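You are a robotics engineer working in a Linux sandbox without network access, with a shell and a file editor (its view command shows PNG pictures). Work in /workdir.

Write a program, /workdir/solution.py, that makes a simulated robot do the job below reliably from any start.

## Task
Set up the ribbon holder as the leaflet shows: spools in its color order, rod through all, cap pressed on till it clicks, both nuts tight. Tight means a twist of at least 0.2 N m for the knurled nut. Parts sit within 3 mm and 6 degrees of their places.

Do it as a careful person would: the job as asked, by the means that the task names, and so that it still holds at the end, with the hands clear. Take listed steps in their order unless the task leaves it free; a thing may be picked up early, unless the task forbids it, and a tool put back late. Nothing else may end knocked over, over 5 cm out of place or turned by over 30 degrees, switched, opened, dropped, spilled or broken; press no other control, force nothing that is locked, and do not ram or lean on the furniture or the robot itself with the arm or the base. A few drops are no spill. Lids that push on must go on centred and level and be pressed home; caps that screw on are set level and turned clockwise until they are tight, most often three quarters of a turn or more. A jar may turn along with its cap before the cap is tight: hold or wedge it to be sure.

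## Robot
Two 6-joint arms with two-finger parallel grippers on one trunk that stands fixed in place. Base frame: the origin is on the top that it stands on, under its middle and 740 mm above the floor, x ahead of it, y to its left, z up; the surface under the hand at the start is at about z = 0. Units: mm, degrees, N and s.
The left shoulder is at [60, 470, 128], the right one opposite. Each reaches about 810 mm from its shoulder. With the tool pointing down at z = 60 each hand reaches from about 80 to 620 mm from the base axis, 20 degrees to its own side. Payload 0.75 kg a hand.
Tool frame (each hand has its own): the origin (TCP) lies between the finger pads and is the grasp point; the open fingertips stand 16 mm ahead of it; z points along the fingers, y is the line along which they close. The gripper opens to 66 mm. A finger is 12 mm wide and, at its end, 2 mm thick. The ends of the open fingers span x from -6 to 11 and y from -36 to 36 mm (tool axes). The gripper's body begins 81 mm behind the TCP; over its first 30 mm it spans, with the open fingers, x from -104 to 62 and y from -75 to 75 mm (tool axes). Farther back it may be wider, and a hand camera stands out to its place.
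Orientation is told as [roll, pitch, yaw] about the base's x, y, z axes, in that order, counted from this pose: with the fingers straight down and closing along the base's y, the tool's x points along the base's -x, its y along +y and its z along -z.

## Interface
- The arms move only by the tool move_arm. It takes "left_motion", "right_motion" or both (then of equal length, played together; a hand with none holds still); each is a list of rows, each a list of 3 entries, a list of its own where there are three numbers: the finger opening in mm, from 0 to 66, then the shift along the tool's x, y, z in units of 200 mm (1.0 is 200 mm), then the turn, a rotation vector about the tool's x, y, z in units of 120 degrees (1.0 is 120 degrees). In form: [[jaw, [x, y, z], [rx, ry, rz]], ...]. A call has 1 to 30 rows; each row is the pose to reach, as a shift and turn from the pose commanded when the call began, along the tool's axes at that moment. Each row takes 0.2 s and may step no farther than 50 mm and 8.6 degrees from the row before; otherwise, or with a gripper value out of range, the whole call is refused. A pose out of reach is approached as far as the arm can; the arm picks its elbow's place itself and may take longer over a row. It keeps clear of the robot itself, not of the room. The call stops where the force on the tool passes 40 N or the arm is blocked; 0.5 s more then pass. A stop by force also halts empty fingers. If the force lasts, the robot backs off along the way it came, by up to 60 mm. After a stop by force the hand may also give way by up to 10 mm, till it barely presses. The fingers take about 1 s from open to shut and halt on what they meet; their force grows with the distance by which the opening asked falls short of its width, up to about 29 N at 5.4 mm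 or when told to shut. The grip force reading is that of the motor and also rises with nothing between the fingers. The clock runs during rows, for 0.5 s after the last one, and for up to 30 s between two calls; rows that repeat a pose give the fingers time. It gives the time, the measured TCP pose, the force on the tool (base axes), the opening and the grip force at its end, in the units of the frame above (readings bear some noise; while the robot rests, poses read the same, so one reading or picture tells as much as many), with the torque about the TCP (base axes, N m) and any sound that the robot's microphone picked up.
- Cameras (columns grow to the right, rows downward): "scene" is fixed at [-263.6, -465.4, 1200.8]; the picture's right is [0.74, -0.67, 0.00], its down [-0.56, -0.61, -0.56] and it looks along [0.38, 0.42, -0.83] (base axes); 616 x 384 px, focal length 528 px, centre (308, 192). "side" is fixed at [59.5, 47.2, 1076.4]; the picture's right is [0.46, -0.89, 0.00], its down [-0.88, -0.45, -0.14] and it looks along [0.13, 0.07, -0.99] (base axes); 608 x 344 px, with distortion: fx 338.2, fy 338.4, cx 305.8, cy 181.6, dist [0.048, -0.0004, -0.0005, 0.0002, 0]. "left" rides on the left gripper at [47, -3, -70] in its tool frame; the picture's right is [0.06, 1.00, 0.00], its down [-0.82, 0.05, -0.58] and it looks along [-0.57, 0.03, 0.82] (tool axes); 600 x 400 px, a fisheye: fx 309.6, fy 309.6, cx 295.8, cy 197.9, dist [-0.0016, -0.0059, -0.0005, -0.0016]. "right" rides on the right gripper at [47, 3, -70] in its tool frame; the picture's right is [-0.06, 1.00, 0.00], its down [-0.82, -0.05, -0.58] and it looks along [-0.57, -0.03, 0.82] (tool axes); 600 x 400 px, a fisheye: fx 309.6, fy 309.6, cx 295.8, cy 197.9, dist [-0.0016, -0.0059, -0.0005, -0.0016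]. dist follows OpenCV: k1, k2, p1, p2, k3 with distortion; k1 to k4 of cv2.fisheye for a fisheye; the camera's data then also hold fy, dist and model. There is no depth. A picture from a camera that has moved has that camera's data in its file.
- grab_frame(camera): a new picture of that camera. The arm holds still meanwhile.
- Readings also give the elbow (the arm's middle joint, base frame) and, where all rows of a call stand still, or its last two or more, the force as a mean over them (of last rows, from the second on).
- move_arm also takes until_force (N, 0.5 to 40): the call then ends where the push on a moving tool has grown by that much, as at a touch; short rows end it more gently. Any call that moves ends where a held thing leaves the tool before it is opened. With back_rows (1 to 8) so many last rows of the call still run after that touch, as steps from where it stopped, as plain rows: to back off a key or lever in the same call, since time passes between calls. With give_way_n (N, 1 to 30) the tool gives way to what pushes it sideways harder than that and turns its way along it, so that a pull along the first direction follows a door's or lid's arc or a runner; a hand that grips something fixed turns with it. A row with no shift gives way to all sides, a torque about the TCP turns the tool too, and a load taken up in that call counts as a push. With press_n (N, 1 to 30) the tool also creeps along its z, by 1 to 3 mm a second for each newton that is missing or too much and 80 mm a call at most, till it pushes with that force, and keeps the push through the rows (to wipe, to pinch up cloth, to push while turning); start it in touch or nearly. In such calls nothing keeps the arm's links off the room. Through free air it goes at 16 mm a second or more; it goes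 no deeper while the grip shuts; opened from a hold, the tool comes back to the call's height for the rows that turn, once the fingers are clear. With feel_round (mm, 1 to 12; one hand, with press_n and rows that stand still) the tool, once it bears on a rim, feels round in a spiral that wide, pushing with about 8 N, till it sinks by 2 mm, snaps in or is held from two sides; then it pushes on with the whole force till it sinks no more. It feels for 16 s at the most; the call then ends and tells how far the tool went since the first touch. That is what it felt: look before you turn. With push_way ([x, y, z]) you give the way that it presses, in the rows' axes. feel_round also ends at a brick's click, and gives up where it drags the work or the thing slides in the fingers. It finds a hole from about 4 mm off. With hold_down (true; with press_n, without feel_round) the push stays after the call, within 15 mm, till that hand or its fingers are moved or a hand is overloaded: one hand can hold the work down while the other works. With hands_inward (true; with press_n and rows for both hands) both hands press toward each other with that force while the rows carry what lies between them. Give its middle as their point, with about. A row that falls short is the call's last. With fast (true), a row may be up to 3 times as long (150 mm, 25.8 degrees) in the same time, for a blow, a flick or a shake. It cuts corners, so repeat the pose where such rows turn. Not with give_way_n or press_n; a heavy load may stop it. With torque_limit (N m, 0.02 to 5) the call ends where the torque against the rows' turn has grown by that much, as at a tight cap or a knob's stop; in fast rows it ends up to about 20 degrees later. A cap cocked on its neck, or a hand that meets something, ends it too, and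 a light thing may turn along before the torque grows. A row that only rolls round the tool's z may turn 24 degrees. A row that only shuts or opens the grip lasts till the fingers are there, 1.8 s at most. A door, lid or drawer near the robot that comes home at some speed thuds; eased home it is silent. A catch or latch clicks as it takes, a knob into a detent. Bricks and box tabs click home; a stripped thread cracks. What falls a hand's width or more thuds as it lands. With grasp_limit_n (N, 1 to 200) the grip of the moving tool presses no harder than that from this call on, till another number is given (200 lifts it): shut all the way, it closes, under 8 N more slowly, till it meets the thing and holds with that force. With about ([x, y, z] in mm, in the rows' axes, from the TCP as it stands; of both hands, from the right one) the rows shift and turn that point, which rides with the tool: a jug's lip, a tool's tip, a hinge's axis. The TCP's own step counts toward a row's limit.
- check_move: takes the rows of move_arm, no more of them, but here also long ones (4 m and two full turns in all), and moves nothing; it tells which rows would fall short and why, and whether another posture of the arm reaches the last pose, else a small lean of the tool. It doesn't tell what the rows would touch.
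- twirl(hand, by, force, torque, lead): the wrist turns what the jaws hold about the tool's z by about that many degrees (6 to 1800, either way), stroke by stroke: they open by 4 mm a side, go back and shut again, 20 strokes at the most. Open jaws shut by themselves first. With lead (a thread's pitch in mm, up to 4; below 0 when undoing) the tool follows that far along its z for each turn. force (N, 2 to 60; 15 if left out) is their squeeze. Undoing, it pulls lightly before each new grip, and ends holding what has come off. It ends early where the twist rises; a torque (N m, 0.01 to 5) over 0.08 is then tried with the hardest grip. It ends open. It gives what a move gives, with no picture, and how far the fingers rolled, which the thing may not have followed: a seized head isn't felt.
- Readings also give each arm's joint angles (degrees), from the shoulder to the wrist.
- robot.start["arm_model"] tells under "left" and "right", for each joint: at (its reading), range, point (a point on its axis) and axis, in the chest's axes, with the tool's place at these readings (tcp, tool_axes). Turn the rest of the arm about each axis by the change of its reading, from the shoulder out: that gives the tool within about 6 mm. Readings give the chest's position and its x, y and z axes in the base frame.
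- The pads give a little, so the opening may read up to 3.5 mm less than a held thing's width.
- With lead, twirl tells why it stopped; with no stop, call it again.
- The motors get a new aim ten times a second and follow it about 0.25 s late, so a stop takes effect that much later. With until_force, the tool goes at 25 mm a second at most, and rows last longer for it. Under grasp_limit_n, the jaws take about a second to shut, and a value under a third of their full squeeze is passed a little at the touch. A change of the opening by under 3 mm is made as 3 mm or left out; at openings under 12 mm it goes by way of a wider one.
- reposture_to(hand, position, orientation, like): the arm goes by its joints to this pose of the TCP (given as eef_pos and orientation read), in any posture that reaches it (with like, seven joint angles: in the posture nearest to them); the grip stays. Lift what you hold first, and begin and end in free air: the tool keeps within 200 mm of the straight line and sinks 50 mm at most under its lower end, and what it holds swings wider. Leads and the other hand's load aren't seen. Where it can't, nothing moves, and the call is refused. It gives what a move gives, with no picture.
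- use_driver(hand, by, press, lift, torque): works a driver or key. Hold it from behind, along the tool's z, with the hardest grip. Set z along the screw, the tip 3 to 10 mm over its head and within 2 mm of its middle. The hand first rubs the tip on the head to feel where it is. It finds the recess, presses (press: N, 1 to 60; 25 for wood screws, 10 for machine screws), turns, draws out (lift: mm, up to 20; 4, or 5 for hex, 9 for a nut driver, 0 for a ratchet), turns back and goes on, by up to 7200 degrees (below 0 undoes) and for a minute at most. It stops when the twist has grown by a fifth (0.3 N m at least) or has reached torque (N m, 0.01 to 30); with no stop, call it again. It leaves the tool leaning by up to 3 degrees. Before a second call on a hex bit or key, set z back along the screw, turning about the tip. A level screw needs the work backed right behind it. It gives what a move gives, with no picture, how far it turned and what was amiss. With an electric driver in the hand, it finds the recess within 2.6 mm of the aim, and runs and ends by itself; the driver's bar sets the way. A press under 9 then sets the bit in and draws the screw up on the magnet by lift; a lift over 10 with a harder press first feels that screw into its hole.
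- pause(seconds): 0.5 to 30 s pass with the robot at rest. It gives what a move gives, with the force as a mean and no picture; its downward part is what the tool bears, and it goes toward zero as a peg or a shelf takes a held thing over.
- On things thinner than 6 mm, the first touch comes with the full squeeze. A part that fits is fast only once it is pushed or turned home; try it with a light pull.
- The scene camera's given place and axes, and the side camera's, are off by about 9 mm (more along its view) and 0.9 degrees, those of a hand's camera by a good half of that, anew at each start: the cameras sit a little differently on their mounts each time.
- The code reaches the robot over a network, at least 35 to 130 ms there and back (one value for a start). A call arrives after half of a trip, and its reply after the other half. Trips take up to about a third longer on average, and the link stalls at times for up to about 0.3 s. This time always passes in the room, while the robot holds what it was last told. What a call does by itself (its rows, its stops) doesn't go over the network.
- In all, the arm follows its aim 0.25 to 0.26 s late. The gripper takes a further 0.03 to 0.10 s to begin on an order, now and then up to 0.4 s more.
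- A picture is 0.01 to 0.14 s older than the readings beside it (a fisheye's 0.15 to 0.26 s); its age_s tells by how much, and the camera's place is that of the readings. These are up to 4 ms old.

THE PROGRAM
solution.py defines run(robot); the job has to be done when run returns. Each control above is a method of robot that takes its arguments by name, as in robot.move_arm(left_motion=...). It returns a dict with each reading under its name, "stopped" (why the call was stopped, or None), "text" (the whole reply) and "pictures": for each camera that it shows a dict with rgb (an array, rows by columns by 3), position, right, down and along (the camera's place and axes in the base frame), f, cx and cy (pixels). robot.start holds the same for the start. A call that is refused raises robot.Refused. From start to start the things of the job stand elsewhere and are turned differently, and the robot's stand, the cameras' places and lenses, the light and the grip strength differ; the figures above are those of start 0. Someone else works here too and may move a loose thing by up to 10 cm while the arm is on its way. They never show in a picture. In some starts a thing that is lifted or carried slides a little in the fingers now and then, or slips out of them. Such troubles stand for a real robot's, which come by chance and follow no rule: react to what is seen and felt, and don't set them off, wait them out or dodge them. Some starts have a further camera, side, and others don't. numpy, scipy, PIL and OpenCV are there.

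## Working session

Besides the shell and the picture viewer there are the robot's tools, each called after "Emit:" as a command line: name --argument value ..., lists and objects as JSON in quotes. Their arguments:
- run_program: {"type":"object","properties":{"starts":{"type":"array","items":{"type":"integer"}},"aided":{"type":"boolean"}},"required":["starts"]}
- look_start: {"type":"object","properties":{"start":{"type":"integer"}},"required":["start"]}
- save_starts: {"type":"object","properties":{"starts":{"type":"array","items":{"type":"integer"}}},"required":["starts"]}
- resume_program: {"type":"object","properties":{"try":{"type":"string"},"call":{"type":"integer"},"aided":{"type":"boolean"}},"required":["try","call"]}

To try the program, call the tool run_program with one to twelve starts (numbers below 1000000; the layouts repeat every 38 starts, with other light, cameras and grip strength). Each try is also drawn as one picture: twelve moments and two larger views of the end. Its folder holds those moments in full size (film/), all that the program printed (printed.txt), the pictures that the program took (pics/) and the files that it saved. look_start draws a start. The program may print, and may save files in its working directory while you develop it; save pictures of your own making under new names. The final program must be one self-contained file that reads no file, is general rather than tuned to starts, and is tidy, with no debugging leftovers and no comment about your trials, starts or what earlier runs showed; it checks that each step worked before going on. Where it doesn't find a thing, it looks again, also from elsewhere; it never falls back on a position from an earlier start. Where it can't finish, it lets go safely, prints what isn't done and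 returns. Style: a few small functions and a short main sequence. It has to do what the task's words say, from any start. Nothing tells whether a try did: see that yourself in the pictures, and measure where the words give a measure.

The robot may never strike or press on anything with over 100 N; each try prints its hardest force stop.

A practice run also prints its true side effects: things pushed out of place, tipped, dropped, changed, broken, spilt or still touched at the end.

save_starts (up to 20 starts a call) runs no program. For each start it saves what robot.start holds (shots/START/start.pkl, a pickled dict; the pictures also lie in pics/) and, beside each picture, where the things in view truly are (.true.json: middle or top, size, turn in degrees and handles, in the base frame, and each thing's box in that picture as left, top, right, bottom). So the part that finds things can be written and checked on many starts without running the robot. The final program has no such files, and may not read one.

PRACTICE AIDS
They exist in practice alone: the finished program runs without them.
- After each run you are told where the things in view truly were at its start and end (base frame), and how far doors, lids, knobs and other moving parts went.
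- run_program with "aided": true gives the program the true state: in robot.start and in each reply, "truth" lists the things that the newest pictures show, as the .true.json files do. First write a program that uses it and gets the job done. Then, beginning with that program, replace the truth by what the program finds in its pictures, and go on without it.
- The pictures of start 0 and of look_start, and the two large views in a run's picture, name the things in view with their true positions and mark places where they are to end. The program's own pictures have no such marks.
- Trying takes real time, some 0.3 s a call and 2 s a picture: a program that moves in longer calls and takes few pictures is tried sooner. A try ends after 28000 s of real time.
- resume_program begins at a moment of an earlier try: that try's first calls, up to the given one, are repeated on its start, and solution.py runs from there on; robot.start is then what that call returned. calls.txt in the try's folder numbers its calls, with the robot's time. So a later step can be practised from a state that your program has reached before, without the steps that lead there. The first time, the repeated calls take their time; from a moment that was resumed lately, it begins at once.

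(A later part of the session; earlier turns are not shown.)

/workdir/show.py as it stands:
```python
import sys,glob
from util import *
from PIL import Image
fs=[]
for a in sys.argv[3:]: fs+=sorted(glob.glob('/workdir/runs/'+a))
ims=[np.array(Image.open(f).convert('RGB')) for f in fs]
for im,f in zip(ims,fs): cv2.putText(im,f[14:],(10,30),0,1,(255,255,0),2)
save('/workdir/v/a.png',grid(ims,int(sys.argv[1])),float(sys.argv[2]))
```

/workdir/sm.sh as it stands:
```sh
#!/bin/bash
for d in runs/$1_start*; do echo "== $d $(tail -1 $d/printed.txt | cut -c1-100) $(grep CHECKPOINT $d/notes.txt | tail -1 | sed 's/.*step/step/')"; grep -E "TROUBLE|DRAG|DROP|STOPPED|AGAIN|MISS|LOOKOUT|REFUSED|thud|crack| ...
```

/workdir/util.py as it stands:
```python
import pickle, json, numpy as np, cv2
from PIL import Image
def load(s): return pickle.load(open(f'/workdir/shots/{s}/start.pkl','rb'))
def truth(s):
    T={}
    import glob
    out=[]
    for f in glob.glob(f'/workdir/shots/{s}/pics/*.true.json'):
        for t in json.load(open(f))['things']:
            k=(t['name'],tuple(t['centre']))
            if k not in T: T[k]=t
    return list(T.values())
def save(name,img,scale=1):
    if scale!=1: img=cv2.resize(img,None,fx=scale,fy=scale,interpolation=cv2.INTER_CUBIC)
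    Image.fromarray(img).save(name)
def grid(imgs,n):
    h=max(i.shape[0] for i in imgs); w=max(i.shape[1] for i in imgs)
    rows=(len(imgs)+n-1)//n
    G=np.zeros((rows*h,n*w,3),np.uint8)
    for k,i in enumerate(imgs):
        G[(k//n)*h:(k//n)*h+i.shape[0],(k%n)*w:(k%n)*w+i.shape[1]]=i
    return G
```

Emit:
run_program --starts '[58,60,64,54,79,38,39,43,45,46]'

```text
start 58: the program ran to its end; ended at 1393 s after 884 calls; force stops 0; side effects: none; picture: runs/047_start58/film.png
truly, at the start (base frame, mm): spool divider middle [205.0, 436.0, 27.0], turned -69.0 degrees; spool divider middle [217.0, 404.0, 27.0], turned -69.0 degrees; spool divider middle [230.0, 372.0, 27.0], turned -69.0 degrees; spool divider middle [242.0, 341.0, 27.0], turned -69.0 degrees; small ribbon spool middle [209.0, -86.0, 33.0], turned -155.0 degrees; small ribbon spool middle [138.0, 63.0, 33.0], turned -155.0 degrees; small ribbon spool middle [233.0, -136.0, 33.0], turned -155.0 degrees; small ribbon spool middle [162.0, 13.0, 33.0], turned -155.0 degrees; small ribbon spool middle [186.0, -36.0, 33.0], turned -155.0 degrees; spool rod middle [428.0, -110.0, 22.0], turned -171.0 degrees; guide bar middle [407.0, 138.0, 6.0], turned -90.0 degrees; rod cap middle [431.0, 356.0, 11.0], turned 175.0 degrees; knurled nut middle [217.0, 198.0, 7.0], turned 114.0 degrees; knurled nut middle [479.0, 351.0, 7.0], turned 19.0 degrees; globe collar middle [418.0, -445.0, 8.0], turned -90.0 degrees; globe middle [268.0, -440.0, 45.0], turned -90.0 degrees
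truly, at the end (base frame, mm): spool divider middle [349.0, 217.0, 34.0], turned -90.0 degrees; spool divider middle [349.0, 179.0, 34.0], turned -90.0 degrees; spool divider middle [348.0, 141.0, 34.0], turned -90.0 degrees; spool divider middle [347.0, 103.0, 34.0], turned -90.0 degrees; small ribbon spool middle [350.0, 236.0, 40.0], turned 180.0 degrees; small ribbon spool middle [350.0, 197.0, 40.0], turned 180.0 degrees; small ribbon spool middle [349.0, 160.0, 40.0], turned 180.0 degrees; small ribbon spool middle [350.0, 123.0, 40.0], turned 180.0 degrees; small ribbon spool middle [346.0, 83.0, 40.0], turned 0.0 degrees; spool rod middle [348.0, 156.0, 39.0], turned -180.0 degrees; guide bar middle [271.0, 160.0, 25.0], turned -90.0 degrees; rod cap middle [347.0, 274.0, 39.0], turned 2.0 degrees; knurled nut middle [270.0, 242.0, 37.0], turned 35.0 degrees; knurled nut middle [270.0, 78.0, 37.0], turned -68.0 degrees; divider block middle [231.0, 367.0, 8.0], turned -69.0 degrees; globe middle [268.0, -440.0, 45.0], turned -90.0 degrees
The ribbon holder is set up.

start 60: the program ran to its end; ended at 1565 s after 957 calls; force stops 0; side effects: none; picture: runs/047_start60/film.png
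truly, at the start (base frame, mm): spool divider middle [297.0, 406.0, 27.0], turned -86.0 degrees; spool divider middle [300.0, 373.0, 27.0], turned -86.0 degrees; spool divider middle [302.0, 339.0, 27.0], turned -86.0 degrees; spool divider middle [304.0, 305.0, 27.0], turned -86.0 degrees; small ribbon spool middle [286.0, -193.0, 33.0], turned -151.0 degrees; small ribbon spool middle [206.0, -49.0, 33.0], turned -151.0 degrees; small ribbon spool middle [313.0, -241.0, 33.0], turned -151.0 degrees; small ribbon spool middle [233.0, -97.0, 33.0], turned -151.0 degrees; small ribbon spool middle [259.0, -145.0, 33.0], turned -151.0 degrees; spool rod middle [406.0, -226.0, 22.0], turned 171.0 degrees; guide bar middle [451.0, 204.0, 6.0], turned -89.0 degrees; rod cap middle [395.0, 285.0, 11.0], turned -167.0 degrees; knurled nut middle [206.0, 47.0, 7.0], turned -120.0 degrees; knurled nut middle [584.0, 300.0, 7.0], turned -91.0 degrees; spool cradle middle [258.0, -146.0, 7.0], turned -61.0 degrees; divider block middle [301.0, 356.0, 8.0], turned -86.0 degrees
truly, at the end (base frame, mm): spool divider middle [348.0, 167.0, 34.0], turned -90.0 degrees; spool divider middle [348.0, 129.0, 34.0], turned -90.0 degrees; spool divider middle [348.0, 91.0, 34.0], turned -90.0 degrees; spool divider middle [348.0, 53.0, 34.0], turned -90.0 degrees; small ribbon spool middle [347.0, 186.0, 40.0], turned 180.0 degrees; small ribbon spool middle [350.0, 147.0, 40.0], turned 180.0 degrees; small ribbon spool middle [348.0, 110.0, 40.0], turned 180.0 degrees; small ribbon spool middle [347.0, 72.0, 40.0], turned 180.0 degrees; small ribbon spool middle [349.0, 35.0, 40.0], turned -180.0 degrees; spool rod middle [348.0, 106.0, 39.0], turned 180.0 degrees; guide bar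 middle [270.0, 109.0, 25.0], turned -90.0 degrees; knurled nut middle [270.0, 192.0, 37.0], turned 150.0 degrees; knurled nut middle [270.0, 28.0, 37.0], turned 15.0 degrees; divider block middle [300.0, 357.0, 8.0], turned -87.0 degrees; globe middle [268.0, -490.0, 45.0], turned -90.0 degrees; rod rest middle [406.0, -227.0, 12.0], turned -99.0 degrees
The ribbon holder is set up.

start 64: the program ran to its end; ended at 1650 s after 1077 calls; force stops 0; side effects: none; picture: runs/047_start64/film.png
truly, at the start (base frame, mm): spool divider middle [221.0, 319.0, 27.0], turned -96.0 degrees; spool divider middle [218.0, 285.0, 27.0], turned -96.0 degrees; spool divider middle [214.0, 252.0, 27.0], turned -96.0 degrees; spool divider middle [211.0, 218.0, 27.0], turned -96.0 degrees; small ribbon spool middle [126.0, -178.0, 33.0], turned 158.0 degrees; small ribbon spool middle [187.0, -25.0, 33.0], turned 158.0 degrees; small ribbon spool middle [106.0, -229.0, 33.0], turned 158.0 degrees; small ribbon spool middle [167.0, -76.0, 33.0], turned 158.0 degrees; small ribbon spool middle [147.0, -127.0, 33.0], turned 158.0 degrees; spool rod middle [383.0, -234.0, 22.0], turned 166.0 degrees; guide bar middle [507.0, 385.0, 6.0], turned -46.0 degrees; rod cap middle [313.0, 235.0, 11.0], turned -143.0 degrees; knurled nut middle [435.0, 183.0, 7.0], turned 161.0 degrees; knurled nut middle [476.0, 266.0, 7.0], turned 139.0 degrees; divider block middle [216.0, 268.0, 8.0], turned -96.0 degrees; leaflet middle [584.0, -21.0, 133.0], turned -89.0 degrees
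truly, at the end (base frame, mm): spool divider middle [348.0, 167.0, 34.0], turned -90.0 degrees; spool divider middle [348.0, 129.0, 34.0], turned -90.0 degrees; spool divider middle [348.0, 91.0, 34.0], turned -90.0 degrees; spool divider middle [348.0, 53.0, 34.0], turned -90.0 degrees; small ribbon spool middle [347.0, 185.0, 40.0], turned -180.0 degrees; small ribbon spool middle [350.0, 147.0, 40.0], turned -180.0 degrees; small ribbon spool middle [349.0, 110.0, 40.0], turned 180.0 degrees; small ribbon spool middle [349.0, 71.0, 40.0], turned 180.0 degrees; small ribbon spool middle [347.0, 34.0, 40.0], turned 180.0 degrees; spool rod middle [347.0, 106.0, 39.0], turned 180.0 degrees; guide bar middle [270.0, 109.0, 25.0], turned -90.0 degrees; rod cap middle [348.0, 224.0, 39.0], turned 1.0 degrees; knurled nut middle [270.0, 28.0, 37.0], turned 141.0 degrees; knurled nut middle [270.0, 192.0, 37.0], turned 1.0 degrees; rod rest middle [384.0, -236.0, 12.0], turned -104.0 degrees; globe middle [268.0, -490.0, 45.0], turned -90.0 degrees
The ribbon holder is set up.

start 54: the program ran to its end; ended at 1663 s after 970 calls; force stops 0; side effects: none; picture: runs/047_start54/film.png
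truly, at the start (base frame, mm): spool divider middle [296.0, 418.0, 27.0], turned -88.0 degrees; spool divider middle [297.0, 384.0, 27.0], turned -88.0 degrees; spool divider middle [298.0, 350.0, 27.0], turned -88.0 degrees; spool divider middle [299.0, 316.0, 27.0], turned -88.0 degrees; small ribbon spool middle [312.0, -273.0, 33.0], turned -163.0 degrees; small ribbon spool middle [265.0, -115.0, 33.0], turned -163.0 degrees; small ribbon spool middle [328.0, -326.0, 33.0], turned -163.0 degrees; small ribbon spool middle [281.0, -168.0, 33.0], turned -163.0 degrees; small ribbon spool middle [296.0, -221.0, 33.0], turned -163.0 degrees; spool rod middle [428.0, -240.0, 22.0], turned 173.0 degrees; guide bar middle [411.0, 58.0, 6.0], turned -83.0 degrees; rod cap middle [369.0, 255.0, 11.0], turned -173.0 degrees; knurled nut middle [125.0, 243.0, 7.0], turned 68.0 degrees; knurled nut middle [538.0, 381.0, 7.0], turned 75.0 degrees; divider block middle [298.0, 367.0, 8.0], turned -88.0 degrees; spool cradle middle [295.0, -221.0, 7.0], turned -73.0 degrees
truly, at the end (base frame, mm): spool divider middle [348.0, 167.0, 34.0], turned -90.0 degrees; spool divider middle [348.0, 129.0, 34.0], turned -90.0 degrees; spool divider middle [348.0, 91.0, 34.0], turned -90.0 degrees; spool divider middle [348.0, 53.0, 34.0], turned -90.0 degrees; small ribbon spool middle [350.0, 186.0, 40.0], turned -180.0 degrees; small ribbon spool middle [350.0, 148.0, 40.0], turned 180.0 degrees; small ribbon spool middle [350.0, 109.0, 40.0], turned 180.0 degrees; small ribbon spool middle [349.0, 72.0, 40.0], turned 180.0 degrees; small ribbon spool middle [349.0, 34.0, 40.0], turned -180.0 degrees; spool rod middle [347.0, 106.0, 39.0], turned 180.0 degrees; guide bar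 middle [271.0, 110.0, 25.0], turned -90.0 degrees; rod cap middle [348.0, 224.0, 39.0], turned 178.0 degrees; knurled nut middle [270.0, 192.0, 37.0], turned 15.0 degrees; knurled nut middle [270.0, 28.0, 37.0], turned 3.0 degrees; divider block middle [298.0, 370.0, 8.0], turned -88.0 degrees; spool cradle middle [296.0, -221.0, 7.0], turned -73.0 degrees
The ribbon holder is set up.

start 79: the program ran to its end; ended at 1476 s after 977 calls; force stops 0; side effects: none; picture: runs/047_start79/film.png
truly, at the start (base frame, mm): spool divider middle [291.0, 377.0, 27.0], turned -120.0 degrees; spool divider middle [274.0, 348.0, 27.0], turned -120.0 degrees; spool divider middle [256.0, 319.0, 27.0], turned -120.0 degrees; spool divider middle [239.0, 289.0, 27.0], turned -120.0 degrees; small ribbon spool middle [168.0, -154.0, 33.0], turned -163.0 degrees; small ribbon spool middle [118.0, 3.0, 33.0], turned -163.0 degrees; small ribbon spool middle [185.0, -206.0, 33.0], turned -163.0 degrees; small ribbon spool middle [135.0, -49.0, 33.0], turned -163.0 degrees; small ribbon spool middle [151.0, -101.0, 33.0], turned -163.0 degrees; spool rod middle [349.0, -162.0, 22.0], turned 174.0 degrees; guide bar middle [415.0, 139.0, 6.0], turned -83.0 degrees; rod cap middle [360.0, 342.0, 11.0], turned -171.0 degrees; knurled nut middle [426.0, 310.0, 7.0], turned -45.0 degrees; knurled nut middle [393.0, 433.0, 7.0], turned 63.0 degrees; globe collar middle [418.0, -495.0, 8.0], turned -90.0 degrees; globe middle [268.0, -490.0, 45.0], turned -90.0 degrees
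truly, at the end (base frame, mm): spool divider middle [349.0, 91.0, 34.0], turned -90.0 degrees; spool divider middle [349.0, 167.0, 34.0], turned -90.0 degrees; spool divider middle [348.0, 129.0, 34.0], turned -90.0 degrees; spool divider middle [347.0, 53.0, 34.0], turned -90.0 degrees; small ribbon spool middle [350.0, 185.0, 40.0], turned -180.0 degrees; small ribbon spool middle [350.0, 147.0, 40.0], turned -180.0 degrees; small ribbon spool middle [349.0, 110.0, 40.0], turned 180.0 degrees; small ribbon spool middle [350.0, 71.0, 40.0], turned -180.0 degrees; small ribbon spool middle [350.0, 35.0, 40.0], turned -180.0 degrees; spool rod middle [347.0, 106.0, 39.0], turned 180.0 degrees; guide bar middle [271.0, 111.0, 25.0], turned -90.0 degrees; rod cap middle [347.0, 224.0, 39.0], turned 62.0 degrees; knurled nut middle [270.0, 28.0, 37.0], turned -128.0 degrees; knurled nut middle [270.0, 192.0, 37.0], turned -40.0 degrees; divider block middle [264.0, 332.0, 8.0], turned -120.0 degrees; globe middle [268.0, -490.0, 45.0], turned -90.0 degrees
The ribbon holder is set up.

start 38: the program ran to its end; ended at 1330 s after 856 calls; force stops 0; side effects: none; picture: runs/047_start38/film.png
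truly, at the start (base frame, mm): spool divider middle [158.0, 368.0, 27.0], turned -61.0 degrees; spool divider middle [174.0, 338.0, 27.0], turned -61.0 degrees; spool divider middle [191.0, 308.0, 27.0], turned -61.0 degrees; spool divider middle [207.0, 279.0, 27.0], turned -61.0 degrees; small ribbon spool middle [168.0, -135.0, 33.0], turned -160.0 degrees; small ribbon spool middle [112.0, 20.0, 33.0], turned -160.0 degrees; small ribbon spool middle [187.0, -186.0, 33.0], turned -160.0 degrees; small ribbon spool middle [131.0, -31.0, 33.0], turned -160.0 degrees; small ribbon spool middle [149.0, -83.0, 33.0], turned -160.0 degrees; spool rod middle [355.0, -167.0, 22.0], turned -158.0 degrees; guide bar middle [436.0, 134.0, 6.0], turned -96.0 degrees; rod cap middle [309.0, 354.0, 11.0], turned -156.0 degrees; knurled nut middle [468.0, 377.0, 7.0], turned 56.0 degrees; knurled nut middle [303.0, 461.0, 7.0], turned 140.0 degrees; globe collar middle [418.0, -495.0, 8.0], turned -90.0 degrees; globe middle [268.0, -490.0, 45.0], turned -90.0 degrees
truly, at the end (base frame, mm): spool divider middle [348.0, 167.0, 34.0], turned -90.0 degrees; spool divider middle [348.0, 129.0, 34.0], turned -90.0 degrees; spool divider middle [348.0, 91.0, 34.0], turned -90.0 degrees; spool divider middle [349.0, 53.0, 34.0], turned -90.0 degrees; small ribbon spool middle [350.0, 185.0, 40.0], turned -180.0 degrees; small ribbon spool middle [350.0, 148.0, 40.0], turned -180.0 degrees; small ribbon spool middle [350.0, 110.0, 40.0], turned 180.0 degrees; small ribbon spool middle [346.0, 72.0, 40.0], turned 0.0 degrees; small ribbon spool middle [350.0, 34.0, 40.0], turned 180.0 degrees; spool rod middle [348.0, 106.0, 39.0], turned -180.0 degrees; guide bar middle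 [271.0, 110.0, 25.0], turned -90.0 degrees; rod cap middle [347.0, 224.0, 39.0], turned 29.0 degrees; knurled nut middle [270.0, 28.0, 37.0], turned -78.0 degrees; knurled nut middle [270.0, 192.0, 37.0], turned 56.0 degrees; globe middle [268.0, -490.0, 45.0], turned -90.0 degrees; divider block middle [200.0, 293.0, 8.0], turned -62.0 degrees
The ribbon holder is set up.

start 39: the program ran to its end; ended at 1642 s after 1017 calls; force stops 0; side effects: none; picture: runs/047_start39/film.png
truly, at the start (base frame, mm): spool divider middle [246.0, 406.0, 27.0], turned -68.0 degrees; spool divider middle [259.0, 375.0, 27.0], turned -68.0 degrees; spool divider middle [272.0, 343.0, 27.0], turned -68.0 degrees; spool divider middle [285.0, 312.0, 27.0], turned -68.0 degrees; small ribbon spool middle [170.0, -148.0, 33.0], turned 169.0 degrees; small ribbon spool middle [201.0, 14.0, 33.0], turned 169.0 degrees; small ribbon spool middle [160.0, -202.0, 33.0], turned 169.0 degrees; small ribbon spool middle [191.0, -40.0, 33.0], turned 169.0 degrees; small ribbon spool middle [180.0, -94.0, 33.0], turned 169.0 degrees; spool rod middle [352.0, -133.0, 22.0], turned -171.0 degrees; guide bar middle [434.0, 89.0, 6.0], turned 85.0 degrees; rod cap middle [364.0, 335.0, 11.0], turned -137.0 degrees; knurled nut middle [126.0, 225.0, 7.0], turned -128.0 degrees; knurled nut middle [211.0, 119.0, 7.0], turned -97.0 degrees; globe collar middle [418.0, -495.0, 8.0], turned -90.0 degrees; globe middle [268.0, -490.0, 45.0], turned -90.0 degrees
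truly, at the end (base frame, mm): spool divider middle [349.0, 167.0, 34.0], turned -90.0 degrees; spool divider middle [347.0, 129.0, 34.0], turned -90.0 degrees; spool divider middle [348.0, 91.0, 34.0], turned -90.0 degrees; spool divider middle [349.0, 53.0, 34.0], turned -90.0 degrees; small ribbon spool middle [347.0, 187.0, 40.0], turned 0.0 degrees; small ribbon spool middle [350.0, 148.0, 40.0], turned 180.0 degrees; small ribbon spool middle [347.0, 110.0, 40.0], turned 180.0 degrees; small ribbon spool middle [350.0, 73.0, 40.0], turned 180.0 degrees; small ribbon spool middle [350.0, 33.0, 40.0], turned -180.0 degrees; spool rod middle [347.0, 106.0, 39.0], turned 180.0 degrees; guide bar middle [270.0, 110.0, 25.0], turned 89.0 degrees; rod cap middle [347.0, 224.0, 39.0], turned 1.0 degrees; knurled nut middle [270.0, 192.0, 37.0], turned 160.0 degrees; knurled nut middle [270.0, 28.0, 37.0], turned -120.0 degrees; divider block middle [264.0, 362.0, 8.0], turned -68.0 degrees; globe middle [268.0, -490.0, 45.0], turned -90.0 degrees
The ribbon holder is set up.

start 43: the program ran to its end; ended at 1570 s after 946 calls; force stops 0; side effects: none; picture: runs/047_start43/film.png
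truly, at the start (base frame, mm): spool divider middle [155.0, 331.0, 27.0], turned -104.0 degrees; spool divider middle [147.0, 298.0, 27.0], turned -104.0 degrees; spool divider middle [139.0, 265.0, 27.0], turned -104.0 degrees; spool divider middle [131.0, 232.0, 27.0], turned -104.0 degrees; small ribbon spool middle [320.0, -299.0, 33.0], turned -178.0 degrees; small ribbon spool middle [315.0, -134.0, 33.0], turned -178.0 degrees; small ribbon spool middle [322.0, -354.0, 33.0], turned -178.0 degrees; small ribbon spool middle [317.0, -189.0, 33.0], turned -178.0 degrees; small ribbon spool middle [318.0, -244.0, 33.0], turned -178.0 degrees; spool rod middle [461.0, -127.0, 22.0], turned -174.0 degrees; guide bar middle [423.0, 141.0, 6.0], turned -81.0 degrees; rod cap middle [409.0, 308.0, 11.0], turned -135.0 degrees; knurled nut middle [512.0, 366.0, 7.0], turned -92.0 degrees; knurled nut middle [409.0, 442.0, 7.0], turned 74.0 degrees; rod rest middle [462.0, -129.0, 12.0], turned -84.0 degrees; spool cradle middle [317.0, -244.0, 7.0], turned -88.0 degrees
truly, at the end (base frame, mm): spool divider middle [348.0, 167.0, 34.0], turned -90.0 degrees; spool divider middle [348.0, 129.0, 34.0], turned -90.0 degrees; spool divider middle [348.0, 91.0, 34.0], turned -90.0 degrees; spool divider middle [348.0, 53.0, 34.0], turned -90.0 degrees; small ribbon spool middle [348.0, 186.0, 40.0], turned 180.0 degrees; small ribbon spool middle [350.0, 147.0, 40.0], turned -180.0 degrees; small ribbon spool middle [347.0, 110.0, 40.0], turned 180.0 degrees; small ribbon spool middle [350.0, 72.0, 40.0], turned -180.0 degrees; small ribbon spool middle [350.0, 34.0, 40.0], turned -180.0 degrees; spool rod middle [348.0, 106.0, 39.0], turned -180.0 degrees; guide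 bar middle [271.0, 110.0, 25.0], turned -90.0 degrees; rod cap middle [347.0, 224.0, 39.0], turned 3.0 degrees; knurled nut middle [270.0, 28.0, 37.0], turned 143.0 degrees; knurled nut middle [270.0, 192.0, 37.0], turned -12.0 degrees; spool cradle middle [317.0, -244.0, 7.0], turned -88.0 degrees; globe middle [268.0, -490.0, 45.0], turned -90.0 degrees
The ribbon holder is set up.

start 45: the program ran to its end; ended at 1937 s after 1213 calls; force stops 0; side effects: none; picture: runs/047_start45/film.png
truly, at the start (base frame, mm): spool divider middle [177.0, 286.0, 27.0], turned -84.0 degrees; spool divider middle [180.0, 253.0, 27.0], turned -84.0 degrees; spool divider middle [184.0, 219.0, 27.0], turned -84.0 degrees; spool divider middle [187.0, 185.0, 27.0], turned -84.0 degrees; small ribbon spool middle [263.0, -266.0, 33.0], turned -169.0 degrees; small ribbon spool middle [232.0, -104.0, 33.0], turned -169.0 degrees; small ribbon spool middle [273.0, -320.0, 33.0], turned -169.0 degrees; small ribbon spool middle [242.0, -158.0, 33.0], turned -169.0 degrees; small ribbon spool middle [252.0, -212.0, 33.0], turned -169.0 degrees; spool rod middle [370.0, -149.0, 22.0], turned 172.0 degrees; guide bar middle [447.0, 149.0, 6.0], turned -87.0 degrees; rod cap middle [377.0, 344.0, 11.0], turned 160.0 degrees; knurled nut middle [406.0, 410.0, 7.0], turned -141.0 degrees; knurled nut middle [360.0, 470.0, 7.0], turned 110.0 degrees; rod rest middle [370.0, -151.0, 12.0], turned -98.0 degrees; spool cradle middle [251.0, -212.0, 7.0], turned -79.0 degrees
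truly, at the end (base frame, mm): spool divider middle [348.0, 167.0, 34.0], turned -90.0 degrees; spool divider middle [348.0, 129.0, 34.0], turned -90.0 degrees; spool divider middle [348.0, 91.0, 34.0], turned -90.0 degrees; spool divider middle [348.0, 53.0, 34.0], turned -90.0 degrees; small ribbon spool middle [350.0, 186.0, 40.0], turned 180.0 degrees; small ribbon spool middle [349.0, 148.0, 40.0], turned 180.0 degrees; small ribbon spool middle [350.0, 110.0, 40.0], turned -180.0 degrees; small ribbon spool middle [349.0, 72.0, 40.0], turned -180.0 degrees; small ribbon spool middle [346.0, 35.0, 40.0], turned 0.0 degrees; spool rod middle [348.0, 105.0, 39.0], turned 180.0 degrees; guide bar middle [271.0, 110.0, 25.0], turned -90.0 degrees; rod cap middle [348.0, 223.0, 39.0], turned 17.0 degrees; knurled nut middle [270.0, 28.0, 37.0], turned 157.0 degrees; knurled nut middle [270.0, 192.0, 37.0], turned 9.0 degrees; spool cradle middle [252.0, -212.0, 7.0], turned -79.0 degrees; globe middle [268.0, -490.0, 45.0], turned -90.0 degrees
The ribbon holder is set up.

start 46: the program ran to its end; ended at 1591 s after 977 calls; force stops 0; side effects: none; picture: runs/047_start46/film.png
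truly, at the start (base frame, mm): spool divider middle [85.0, 280.0, 27.0], turned -64.0 degrees; spool divider middle [100.0, 250.0, 27.0], turned -64.0 degrees; spool divider middle [115.0, 219.0, 27.0], turned -64.0 degrees; spool divider middle [130.0, 188.0, 27.0], turned -64.0 degrees; small ribbon spool middle [165.0, -172.0, 33.0], turned 172.0 degrees; small ribbon spool middle [187.0, -9.0, 33.0], turned 172.0 degrees; small ribbon spool middle [158.0, -227.0, 33.0], turned 172.0 degrees; small ribbon spool middle [179.0, -63.0, 33.0], turned 172.0 degrees; small ribbon spool middle [172.0, -118.0, 33.0], turned 172.0 degrees; spool rod middle [408.0, -235.0, 22.0], turned -166.0 degrees; guide bar middle [429.0, 186.0, 6.0], turned 86.0 degrees; rod cap middle [357.0, 310.0, 11.0], turned 176.0 degrees; knurled nut middle [241.0, 383.0, 7.0], turned -50.0 degrees; knurled nut middle [512.0, 314.0, 7.0], turned -44.0 degrees; spool cradle middle [171.0, -118.0, 7.0], turned -98.0 degrees; leaflet middle [593.0, 49.0, 133.0], turned -87.0 degrees
truly, at the end (base frame, mm): spool divider middle [348.0, 167.0, 34.0], turned 90.0 degrees; spool divider middle [348.0, 129.0, 34.0], turned 90.0 degrees; spool divider middle [348.0, 91.0, 34.0], turned 90.0 degrees; spool divider middle [348.0, 53.0, 34.0], turned 90.0 degrees; small ribbon spool middle [348.0, 186.0, 40.0], turned 180.0 degrees; small ribbon spool middle [350.0, 148.0, 40.0], turned -180.0 degrees; small ribbon spool middle [349.0, 110.0, 40.0], turned -180.0 degrees; small ribbon spool middle [350.0, 71.0, 40.0], turned 180.0 degrees; small ribbon spool middle [348.0, 34.0, 40.0], turned 180.0 degrees; spool rod middle [348.0, 106.0, 39.0], turned 180.0 degrees; guide bar middle [271.0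, 110.0, 25.0], turned 90.0 degrees; rod cap middle [348.0, 224.0, 39.0], turned 0.0 degrees; knurled nut middle [270.0, 192.0, 37.0], turned -114.0 degrees; knurled nut middle [270.0, 28.0, 37.0], turned 125.0 degrees; rod rest middle [408.0, -237.0, 12.0], turned -76.0 degrees; globe middle [268.0, -490.0, 45.0], turned -90.0 degrees
The ribbon holder is set up.
```

```bash
cd /workdir; ./sm.sh 047 150 10 | grep -v laid
```

```text
== runs/047_start38 The ribbon holder is set up. step': 14} real 2100 clock 1286.3
== runs/047_start39 The ribbon holder is set up. step': 14} real 2405 clock 1596.7
 248 MISS [-204.2  -14.3   60.2] [ -2.6   2.2 -17.5   0.5  -1.7  -0.4]
 248 TROUBLE the right arm was held up on its way
 391 AGAIN
 513 AGAIN
== runs/047_start43 The ribbon holder is set up. step': 14} real 2566 clock 1529.2
 412 AGAIN
== runs/047_start45 The ribbon holder is set up. step': 14} real 3135 clock 1895.8
 729 TROUBLE the cap does not click on
== runs/047_start46 The ribbon holder is set up. step': 14} real 2452 clock 1550.3
 553 TROUBLE there is no way for the left arm to [-78. -85.  72.]
== runs/047_start54 The ribbon holder is set up. step': 14} real 2676 clock 1621.1
 414 AGAIN
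== runs/047_start58 The ribbon holder is set up. step': 14} real 2228 clock 1351.5
 519 DRAG guide bar left [ 62.2 -22.7  25.6  20.3 178.9   0. ] [30.  0.  0.]
== runs/047_start60 The ribbon holder is set up. step': 14} real 2475 clock 1525.8
== runs/047_start64 The ribbon holder is set up. step': 14} real 2568 clock 1610.6
 366 AGAIN
 379 MISS [-180.9 -188.4   84.3] [  0.1  -0.3 -17.4  -1.   -1.3  -0.1]
 379 TROUBLE the left arm was held up on its way
 643 STOPPED left stopped in row 6 (left hand): the held thing left the tool; the commanded pose is now the measured one
 643 DROP guide bar 0.0 16.6 [149.3 237.  123.1  76.9 162.3   0.2]
 643 TROUBLE the guide bar slipped out of the fingers
== runs/047_start79 The ribbon holder is set up. step': 14} real 2249 clock 1434.5
 262 AGAIN
 300 AGAIN
 392 AGAIN
 436 AGAIN
```

```bash
cd /workdir && grep -v refused runs/047_start39/notes.txt | awk '$1>=238 && $1<=250' | cut -c1-200; echo; grep -v refused runs/047_start64/notes.txt | awk '$1>=372 && $1<=380' | cut -c1-200;  echo; grep -v refused runs/047_start64/notes.txt | awk '$1>=630 && $1<=644' | cut -c1-200; echo; grep -v refused runs/047_start46/notes.txt | awk '$1>=535 && $1<=556' | cut -c1-200; echo;  grep -v refused runs/047_start45/notes.txt | awk '$1>=480 && $1<=740' | grep -v holder | cut -c1-150 | head -70
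```

```text
 238 approach red spool right cost 1 [-178.4 -256.    39.   114.9 -138.5   -0. ]
 242   seen 0.54 [0.2 0.4 1.9] [-0.1  0.  -0. ]
 243   run up 1 [ 0.1  0.4 -0.2]
 245   closed 54.9 [ 0.  -0.3  0.5  0.2 -0.1  0.1] [-0.8 -1.7  0.7] 28.0
 245   aside [0. 0. 0.]
 248 MISS [-204.2  -14.3   60.2] [ -2.6   2.2 -17.5   0.5  -1.7  -0.4]
 248 TROUBLE the right arm was held up on its way

 376   holder 0.74 245 [ 0.   0.2  0.1 -0.1  0.1 -0.1]
 376   check yellow spool 0.54 117 [ 0.9 -0.2  0.7] [0.1 0.  0.2]
 376 CHECKPOINT {'order': ['red', 'orange', 'yellow', 'green', 'blue'], 'step': 7} real 1181 clock 612.6
 377 approach green spool left cost 10 [-180.9 -188.5   39.3  148.3  101.9   -0.1]
 379 MISS [-180.9 -188.4   84.3] [  0.1  -0.3 -17.4  -1.   -1.3  -0.1]
 379 TROUBLE the left arm was held up on its way

 632 approach guide bar left cost 3 [172.1 261.8  19.2  70.4 165.6   0.3]
 636   seen 0.82 [-1.1  1.6  0. ] [0. 0. 0.]
 638   run up 2 [ 1.1 -0.2  1.5]
 640   closed 16.6 [ 0.1  0.6 -0.6 -0.3  0.1 -0.3] [-3.5  0.  -0.4] 33.4
 640   aside [0. 0. 0.]
 643   TEXT move_arm stopped in row 6 (left hand): the held thing left the tool; the commanded pose is now the measured one
 643 STOPPED left stopped in row 6 (left hand): the held thing left the tool; the commanded pose is now the measured one
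 643 DROP guide bar 0.0 16.6 [149.3 237.  123.1  76.9 162.3   0.2]
 643 TROUBLE the guide bar slipped out of the fingers

 535   going 6 [-0.2  0.6  5.7 -0.1  0.   0. ] [ 1.5 -1.7  3.1]
 536   going -1 [-0.1 -0.2 -0.3 -0.3 -0.1 -0. ] [ 0.4 -0.9  9.5]
 538   holder 0.7 56 [-0.   0.3  0.5  0.1 -0.   0.1]
 538   sight 0.99 107 [ 0.5 -0.  -0.2  0.1  0.2  0. ] 
 538   down [ 0.   0.7 -0.2 -0.2  0.  -0.2] [ 0.5 -1.7 10.1]
 543   holder 0.79 196 [ 0.1  0.5  0.4  0.1  0.  -0.1]
 543   check guide bar 0.99 141 [ 0.   0.8 -0.1] [-0.3 -0.1 -0.1]
 543 CHECKPOINT {'order': ['red', 'orange', 'yellow', 'green', 'blue'], 'step': 12} real 1701 clock 966.8
 544 approach nut left cost 9 [ 165.9  205.3   17.6  114.7 -138.7    0. ]
 549   seen 0.73 [-1.1  0.2  0.7] [  0.    0.  -10.4]
 550   run up 1 [1.1 0.1 0.1]
 552   closed 25.8 [-0.1 -1.2 -0.   0.3 -0.1 -0. ] [-3.8  1.   0.7] 23.0
 552   aside [0. 0. 0.]
 553 TROUBLE there is no way for the left arm to [-78. -85.  72.]

 481   sight 0.83 370 [-0.4 -0.5  1.3  0.3  0.6  0.6] watched
 482   run up 1 [ 0.2 -0.4 -0.4]
 486   sight 0.81 384 [-0.6 -0.6  1.   0.1 -0.  -0.3] watched
 487   run up 1 [ 0.8 -0.   0.1]
 488   feed -95.2 [ 0.3  0.7  0.5 -0.1  0.1 -0.2] [-5.4 -2.8 -0.4]
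 489   feed -87.2 [ 0.1  0.4  0.3 -0.1  0.2 -0.2] [-4.6 -4.6  0.6]
 492   feed -67 [ 0.5 -1.6  0.1  0.  -0.   0.2] [-5.2 -3.6  1.5]
 493   feed -53 [ 0.9 -0.6  0.2  0.1 -0.  -0. ] [-5.7 -4.8  1.2]
 494   feed -46 [ 1.  -0.3 -0.6  0.1  0.  -0. ] [-5.1 -4.9  0.1]
 495   feed -29 [ 0.8 -0.6 -0.6 -0.1  0.   0.1] [-5.1 -4.5  0.1]
 496   feed -15 [ 1.  -0.8 -0.3 -0.   0.   0.2] [-5.6 -4.8 -0.2]
 497   feed -8 [ 0.3 -0.6 -0.5  0.1 -0.2  0. ] [-4.1 -4.5  0.4]
 498   feed 9 [ 0.6 -0.4  0.2  0.2 -0.   0.2] [-4.3 -6.1 -0.9]
 499   feed 23 [ 0.5 -0.3 -0.7  0.2  0.2  0.3] [-5.4 -6.9 -0.3]
 500   feed 30 [ 0.   0.3 -0.3 -0.1 -0.   0.2] [-6.1 -6.4 -0.3]
 501   feed 47 [-0.  -0.9 -0.5 -0.1  0.1  0.1] [-5.2 -6.4 -0.9]
 502   feed 61 [-0.2 -1.3 -0.3 -0.1  0.3  0.2] [-5.  -6.7 -0.5]
 503   feed 68 [-0.5 -1.3 -0.3 -0.2  0.1 -0. ] [-4.1 -6.4  0.4]
 504   feed 85.15 [-0.4 -0.5 -1.2 -0.3  0.3  0.4] [-6.2 -7.7 -1.1]
 505   feed 99.15 [-1.  -1.1 -0.7 -0.1  0.4  0.1] [-5.4 -7.5 -0.3]
 506   feed 106.15 [-1.2 -0.9 -0.7 -0.1  0.4  0.2] [-6.1 -7.5 -0.4]
 507   feed 119.2 [-1.2 -1.9 -1.1 -0.5  0.3  0. ] [-5.7 -7.9 -0.7]
 512   check rod 0.89 48 [ 0.8 -2.9 -2.2] [ 0.2 -0.4 -0. ]
 512 CHECKPOINT {'order': ['red', 'orange', 'yellow', 'green', 'blue'], 'step': 10} real 1703 clock 925.9
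 515 approach cap left cost 75 [ 30.1 236.1  18.3 139.6  86.2 -31. ]
 519   seen 0.61 [0.6 1.8 1. ] [ 0.  -0.   0.6]
 520   run up 1 [ 1.3  0.2 -0.2]
 522   closed 21.4 [-0.5 -0.2 -1.   0.2 -0.1 -0.1] [-1.  -0.7 -0.1] 32.7
 522   aside [0. 0. 0.]
 526 approach rod right cost 68 [  -0.  -112.8   46.6 -113.4  113.4   25.1]
 531   run up 1 [0.1 0.3 0.8]
 533   closed 20.4 [ 0.8 -0.   0.5 -0.1  0.2 -0. ] [3.2 4.2 1.3] 33.3
 535   sight 0.7 31 [ 0.1  0.1 -0.3 -0.  -0.1  0.1] 
 537   run up 2 [-0.6 -0.1  0.2]
 538   cap on [-0.   9.9 -0.5  0.1 -0.  -0. ] [-4.   2.6  0.9]
 541   cap 8 [-0.4  1.7 -0.5  0.1  0.1  0.1] [1.4 8.2 0.5] other [   0.1 -111.1   49.4] [ -1.1 -18.1   0. ]
 543   cap 12 [-0.6  1.8 -0.4  0.2  0.1  0.1] [-0.8 12.5  0.6] other [   0.1 -111.2   49.4] [  1.7 -19.9   0.2]
 545   cap 16 [-0.6  1.8 -0.4  0.2  0.1  0.1] [ 1.7 17.8  0.5] other [   0.1 -111.2   49.4] [  1.4 -24.9  -0.5]
 547   cap 20 [-0.7  1.9 -0.4  0.2  0.1  0.1] [-0.8 20.2 -2.2] other [   0.1 -111.3   49.4] [ -1.8 -32.8  -3.6]
 549   cap 24 [-0.6  1.8 -0.3  0.4  0.1  0.2] [-0.3 23.9 -1.9] other [   0.1 -111.3   49.3] [  0.  -33.4  -0.4]
 551   cap 28 [-0.8  1.8 -0.4  0.4  0.   0.2] [ 1.8 30.6  1.2] other [   0.2 -111.3   49.3] [  1.6 -34.    0.7]
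 553   cap 32 [-0.8  1.9 -0.4  0.4  0.1  0.2] [-1.1 35.5 -2.4] other [   0.2 -111.3   49.3] [  0.2 -33.2   0.4]
 555   cap 36 [-0.8  1.8 -0.4  0.5  0.2  0.4] [ 2.9 36.  -2.8] other [   0.2 -111.3   49.4] [ -0.3 -33.    0. ]
 560   sight 0.75 33 [ 0.2  0.  -0.1  0.1 -0.2  0.2] 
 561   run up 1 [-0.6 -0.4 -0.5]
 562   cap on [-0.5  9.1 -0.3 -0.  -0.  -0. ] [-6.4  3.9  0.7]
 565   cap 8 [0.3 1.6 0.2 0.2 0.2 0. ] [-1.6  8.8 -2.1] other [   0.5 -111.    49.7] [ -1.3 -19.1  -3. ]
 567   cap 12 [0.3 1.6 0.3 0.3 0.3 0.3] [-1.5 13.4 -1.2] other [   0.5 -111.1   49.7] [ -1.1 -24.5  -0.9]
 569   cap 16 [0.2 1.6 0.3 0.3 0.4 0.3] [ 1.9 16.6 -0.7] other [   0.5 -111.2   49.6] [  1.8 -24.2  -0.1]
 571   cap 20 [0.1 1.5 0.3 0.5 0.3 0.3] [-2.4 22.8 -3.7] other [   0.7 -111.1   49.7] [ -1.2 -32.2  -5.4]
 573   cap 24 [-0.   1.7  0.3  0.6  0.4  0.2] [ 3.4 24.7 -0.5] other [   0.6 -111.2   49.7] [  0.9 -33.3  -0.5]
 575   cap 28 [0.1 1.7 0.3 0.6 0.3 0.3] [ 1.3 30.2 -1. ] other [   0.5 -111.1   49.6] [  0.6 -33.3  -0.7]
 577   cap 32 [-0.1  1.8  0.1  0.7  0.3  0.3] [-0.3 33.6 -3.7] other [   0.5 -111.1   49.6] [  0.3 -33.2   0.4]
 579   cap 36 [0.  1.8 0.3 0.7 0.4 0.4] [-1.5 36.9 -3.9] other [   0.5 -111.    49.6] [  2.  -33.4  -0.7]
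 584   sight 0.73 32 [ 0.2 -0.  -0.2  0.1 -0.1  0.2] 
 586   run up 2 [-0.4 -0.2  0.2]
 587   cap on [-0.3  9.5 -0.8 -0.  -0.1  0.2] [-4.4  3.1  1.3]
 590   cap 8 [ 0.3  1.7 -0.7  0.3  0.1  0.1] [ 1.1  9.  -1.3] other [   0.  -111.    49.4] [ -2.  -19.   -3.9]
 592   cap 12 [ 0.4  1.7 -0.8  0.3  0.   0.2] [ 2.4 13.2  1. ] other [  -0.  -111.1   49.5] [  2.  -19.1   0.1]
 594   cap 16 [ 0.1  1.8 -0.7  0.4 -0.   0.2] [ 0.5 17.2  0.5] other [   0.1 -111.    49.5] [  1.6 -22.3   0.4]
 596   cap 20 [ 0.1  1.8 -0.7  0.5 -0.   0.1] [-2.1 21.6 -4.4] other [   0.1 -111.    49.6] [ -1.5 -31.6  -4.3]
 598   cap 24 [ 0.1  1.8 -0.6  0.6  0.   0.2] [ 0.  25.4 -1.4] other [   0.1 -110.9   49.6] [ -0.4 -33.5  -0.3]
 600   cap 28 [-0.1  1.9 -0.6  0.6 -0.   0.1] [ 1.3 29.  -0.9] other [   0.1 -111.    49.5] [  0.8 -33.2  -1. ]
 602   cap 32 [-0.1  1.8 -0.5  0.7 -0.   0. ] [-0.4 34.1 -3.5] other [   0.1 -111.    49.5] [ -0.4 -32.7  -0.2]
 604   cap 36 [-0.2  1.7 -0.5  0.8  0.   0.1] [-0.6 36.  -2.6] other [   0.1 -111.    49.5] [  0.3 -33.1  -0.7]
 609   sight 0.75 33 [ 0.2  0.  -0.1  0.  -0.1  0.1] 
 610   run up 1 [-0.1 -0.1 -0. ]
 611   cap on [ 1.4 10.9  0.3  0.2 -0.2 -0.1] [-7.5  5.9  1.3]
 614   cap 8 [0.2 2.  1.  0.1 0.  0. ] [ 2.7  2.4 -0.6] other [  -0.1 -110.8   49.8] [ -0.2 -18.5  -4. ]
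 616   cap 12 [-0.7  1.9  1.2  0.2  0.  -0.2] [-0.4 13.2 -0.6] other [  -0.  -110.7   49.9] [ -2.2 -24.   -2.4]
```

```bash
cd /workdir && grep -v refused runs/047_start45/notes.txt | awk '$1>=700 && $1<=920' | grep -v holder | cut -c1-170 | head -70; echo; grep -hE "TEXT.*(snap|click)" -A1 runs/04[147]_start*/notes.txt | grep " cap " | awk '{print $3}' | sort -n | uniq -c
```

```text
 700   cap 32 [-0.7  1.5 -0.3  0.9  0.1 -0.1] [ 1.5 35.   0.3] other [  -0.  -110.6   49.8] [  0.5 -33.6  -0.5]
 702   cap 36 [-0.7  1.5 -0.3  0.9  0.2 -0. ] [-1.7 36.8 -0.9] other [  -0.  -110.6   49.8] [  0.3 -33.6  -0.8]
 707   sight 0.78 32 [ 0.2 -0.  -0.2  0.  -0.3  0. ] 
 708   run up 1 [ 0.1 -0.5 -0.5]
 709   cap on [ 0.2 12.5  0.   0.1  0.   0.3] [-7.   6.8  3.9]
 712   cap 8 [ 0.4  2.1  2.  -0.  -0.2  0. ] [-0.7  2.  -2.2] other [   1.  -111.9   49.8] [  1.6 -15.   -2.8]
 714   cap 12 [ 0.2  2.   2.1  0.1 -0.2  0.1] [-1.5 14.2 -0.2] other [   0.  -110.5   50.1] [ -2.  -21.9  -3.2]
 716   cap 16 [ 0.2  2.   2.1  0.2 -0.2  0.1] [-1.7 17.8 -0.5] other [   0.1 -110.4   50.1] [ -0.8 -26.7  -1.9]
 718   cap 20 [ 0.1  2.   2.2  0.3 -0.3 -0. ] [ 0.3 19.1  0.2] other [   0.1 -110.5   50. ] [  2.7 -26.9   0.2]
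 720   cap 24 [ 0.1  1.6  2.4  0.3 -0.3 -0. ] [-0.6 25.   1.4] other [   0.2 -110.5   50. ] [ -1.4 -33.6  -0.9]
 722   cap 28 [ 0.1  1.4  2.8  0.4 -0.3  0. ] [-1.5 31.2 -0.8] other [   0.1 -110.6   50. ] [  0.5 -34.1  -1.7]
 724   cap 32 [-0.1  1.3  2.8  0.5 -0.4 -0.2] [ 1.8 35.   1.4] other [   0.  -110.5   50. ] [ -0.1 -34.   -1.6]
 726   cap 36 [ 0.   1.3  2.8  0.5 -0.4 -0. ] [ 1.4 36.1 -2.5] other [   0.1 -110.3   49.9] [  0.9 -33.6  -0.9]
 729 TROUBLE the cap does not click on
 741   sight 0.84 36 [ 0.8  0.1 -0.5 -0.  -0.2  0. ] 
 743   laid [ 0.3 -0.6  1.9 -0.2 -0.1  0.2] [ 0.2 -0.4  8.8]
 751   check cap 0.0 0 [ 0. -0.  0.] [ 0.  0. -0.]
 810 find guide bar [(0.92, [100, 38, 3, 3])]
 810 find nut [(0.68, [12, 360, 6, 3]), (0.67, [58, 300, 7, -1])]
 810 find cap [(0.78, [-144, -118, 11, 2])]
 813 approach cap left cost 59 [-144.5 -115.    19.9  111.5  115.1  -24.7]
 817   seen 0.63 [0.4 0.7 0.7] [ 0.   0.  -1.2]
 818   run up 1 [-0.8  0.1 -0.6]
 820   closed 21.6 [ 0.9 -0.3 -0.4 -0.1  0.2 -0.4] [ 2.5 -4.9  0.3] 33.1
 820   aside [0. 0. 0.]
 824 approach rod right cost 68 [  -0.  -112.8   46.6 -113.4  113.4   25.1]
 829   run up 1 [-0.3  0.4  0.1]
 831   closed 20.4 [-0.3 -1.1  0.6  0.2 -0.2 -0.2] [ 0.2 -0.6  0.3] 32.8
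 833   sight 0.8 33 [-0.1  0.2 -0.2 -0.1 -0.1 -0. ] 
 834   run up 1 [0.1 0.3 0.4]
 835   cap on [-0.5  9.7  0.4  0.  -0.2 -0. ] [-5.9  3.5  0.6]
 838   cap 8 [ 0.7  2.7  0.   0.2 -0.2 -0.3] [ 2.2  6.7 -0.7] other [   0.1 -111.2   48.7] [  0.9 -14.4  -4.3]
 840   cap 12 [ 0.2  2.4 -0.1  0.3 -0.5 -0.9] [-0.5 11.9 -0.1] other [   0.1 -111.2   48.9] [  2.5 -19.1  -0.4]
 842   TEXT move_arm heard: snap
 842   cap 16 [-0.3  1.7  0.1  0.2 -0.2 -0.4] [ 2.  16.2  1.3] other [   0.1 -111.1   48.9] [ -3.5 -28.9  -3.3]
 854   check cap 0.81 79 [ 0.3  0.7 -0.1] [-0.3  0.3  1. ]
 854 CHECKPOINT {'order': ['red', 'orange', 'yellow', 'green', 'blue'], 'step': 11} real 2575 clock 1438.1
 857 approach guide bar left cost 20 [100.5  18.4  16.3 124.2 130.    0.1]
 861   seen 0.96 [-0.6  1.   1.1] [-0.  -0.  -0.1]
 862   run up 1 [0.1 0.6 1.3]
 864   closed 16.8 [-1.1 -0.3  1.5  0.  -0.4 -0. ] [ 2.  -1.2  0.2] 33.5
 864   aside [0. 0. 0.]
 869   sight 1.0 126 [ 0.9  0.2 -1.2 -0.   0.5 -0.3] 
 870   run up 1 [-0.1  0.6  1.2]
 871   going 14 [-0.2  0.2 13.4  0.1 -0.1 -0.3] [ 0.5 -1.5  2.3]
 872   going 6 [ 0.3  0.1  5.7  0.1 -0.2 -0.1] [ 0.  -1.5  3.2]
 873   going -1 [ 0.4 -0.1 -0.5  0.  -0.2  0.1] [ 0.8 -1.4  8.7]
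 875   sight 0.99 114 [ 0.5 -0.  -0.3  0.   0.1  0. ] 
 875   down [ 0.2  0.3 -0.2  0.  -0.2 -0.2] [ 0.1 -0.5  9.1]
 880   check guide bar 1.0 152 [0.3 0.8 0.3] [-0.2  0.3 -0.1]
 880 CHECKPOINT {'order': ['red', 'orange', 'yellow', 'green', 'blue'], 'step': 12} real 2623 clock 1477.6
 881 approach nut left cost 4 [ 60.1 299.5  17.9  24.4 178.3   0. ]
 885   seen 0.63 [-0.1  0.8  0.7] [-0.  -0.1 -2.2]
 887   run up 2 [ 0.3 -0.2  1.6]
 889   closed 25.9 [-0.  -0.6 -0.7  0.   0.  -0.1] [-4.5  0.5  0.5] 32.8
 889   aside [0. 0. 0.]
 894   sight 0.84 49 [ 0.5  0.2 -0.2 -0.1 -0.   0. ] 
 895   run up 1 [ 0.5  0.3 -1.8]
 896   going -1.5 [-0.6 -0.6 -0.3 -0.1  0.1 -0.1] [ 0.  -1.  11.2]
 901   check nut 0.99 67 [-0.5 -0.3  1.9] [-1.7 -0.6 -0.1]
 906   run up 2 [0.5 0.2 0.5]
 908   nut 0.86 64 [-0.9  0.3  5.9]
 914   run up 1 [-0.1  0.1 -0.6]
 916   nut 0.84 62 [-0.8  0.3  5. ]

      2 12
     11 16
      9 20
      7 24
```

```bash
cd /workdir && python show.py 2 0.6 '047_start45/k0519*jpg' '047_start45/k0535*jpg' '047_start45/k0817*jpg' '047_start45/k0833*jpg'; grep -hE "approach cap|  cap [0-9]+ |snap" runs/04[147]_start*/notes.txt | grep -E -B2 -A1 "snap|approach" | grep -v "^--" | awk '/approach/{printf "\n%s %s %s %s %s | ", $5,$6,$10,$11,$12; next} /snap/{printf "SNAP "; next} {printf "%s:%s,%s ", $3,$5,$6}' | cut -c1-150 | head -50
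```

```text
cost 75 109.8 116.4 -24.3] | 8:1.,3.3 12:0.9,3.4 SNAP 16:0.4,2.4 
cost 69 165.3 40.5 -36.6] | 
cost 73 163.4 45.3 -36.2] | 
cost 79 80.8 135.3 -17.9] | 8:3.4,0.1 SNAP 12:0.2,2.5 
cost 76 18.2 145.2 78.5 | 8:0.6,3.7 16:0.2,3.7 20:3.6,-0.4 SNAP 24:2.8,-0.1 
cost 74 18.4 121.5 106.2 | 8:0.9,3.4 12:0.7,3.7 16:0.7,3.7 SNAP 20:0.5,3. 
cost 63 19.8 138. 88.1 | 
cost 67 19. 136.8 89.7 | 8:0.3,3.3 12:3.1,-0.3 16:3.1,-0.3 SNAP 20:2.,0.2 
cost 77 119.4 108.1 -26.5] | 8:1.1,3.9 12:0.9,3.8 SNAP 16:0.8,2.8 
cost 82 101.1 122.9 -22.4] | 8:0.,2.8 12:2.7,-0.1 SNAP 16:1.9,-0.1 
cost 61 19.5 68.4 141.1 | 8:0.6,3.6 12:0.8,3.7 SNAP 16:2.8,0.3 
cost 82 126.7 101.1 -28.1] | 8:1.,3.4 12:0.9,3.4 SNAP 16:2.4,0.2 
cost 73 18.4 112.6 114.1 | 8:1.,2.9 12:1.,3.1 SNAP 16:0.7,2.3 
cost 70 18.7 111.7 114.9 | 8:0.9,3.1 12:0.9,3.1 SNAP 16:2.1,0. 
cost 68 148.8 73.1 -32.9] | 8:1.3,3.7 12:1.,3.8 SNAP 16:0.4,2.8 
cost 112 16.3 91.3 -129.4 | 
cost 60 113.5 113.3 -25.5] | 8:0.2,3.7 12:0.2,3.6 16:3.4,0.2 SNAP 20:2.5,0.3 
cost 66 19. 112.5 114.2 | 8:1.,3.8 12:0.7,3.8 16:0.4,3.6 SNAP 20:0.3,2.6 
cost 73 147.6 75. -32.7] | 8:0.3,3.1 16:2.9,-0.5 20:2.5,-0.4 SNAP 24:1.8,-0.1 
cost 74 121.6 106.1 -27. | 8:0.6,3.3 16:0.5,4. 20:0.6,3.6 SNAP 24:2.7,0.3 
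cost 79 91.8 129. -20.4] | 8:0.5,3.7 16:3.6,-0.1 20:3.3,-0.3 SNAP 24:2.5,-0.1 
cost 81 127.1 100.7 -28.1] | 8:0.6,3.9 12:0.8,3.9 SNAP 16:0.3,2.9 
cost 72 96.2 126.3 -21.3] | 8:0.7,4.1 12:0.6,4.1 16:0.6,4. SNAP 20:0.6,3. 
cost 78 94.6 127.3 -21. | 8:0.8,3.9 16:0.3,3.6 20:0.3,3.6 SNAP 24:0.,2.8 
cost 67 18.8 71.4 139.8 | 8:0.1,2.6 12:0.3,2.5 16:0.1,2.4 SNAP 20:1.4,0.4 
cost 71 18.4 69.4 140.7 | 8:0.1,3.2 12:3.3,-0.1 16:3.1,-0.2 SNAP 20:1.9,0.2 
cost 75 18.3 139.6 86.2 | 8:1.7,-0.5 32:1.3,2.8 36:0.,1.3 
cost 59 111.5 115.1 -24.7] | 8:0.7,2.7 12:0.2,2.4 SNAP 16:1.7,0.1 
cost 70 18.7 125.6 102.2 | 8:0.9,3.3 16:0.5,3.2 20:0.9,3. SNAP 24:0.2,2. 
cost 67 18.8 113.6 113.3 | 8:0.5,3.8 12:0.6,3.7 16:0.1,3.6 SNAP 20:2.3,-0.3 
cost 65 19.1 124. 103.8 | 8:0.6,3.5 SNAP 12:0.6,3. 
cost 73 18.4 107. 118.6 | 8:0.5,3. 16:0.7,2.8 20:0.9,2.7 SNAP 24:0.,1.7 
cost 76 82.9 134.1 -18.4] | 8:0.8,3.2 12:0.4,3.2 SNAP 16:0.4,2.2 
cost 74 18.4 113.2 113.6 | 8:3.4,-0.5 12:3.3,-0.4 16:3.3,-0.4 SNAP 20:2.4,-0.1 
```

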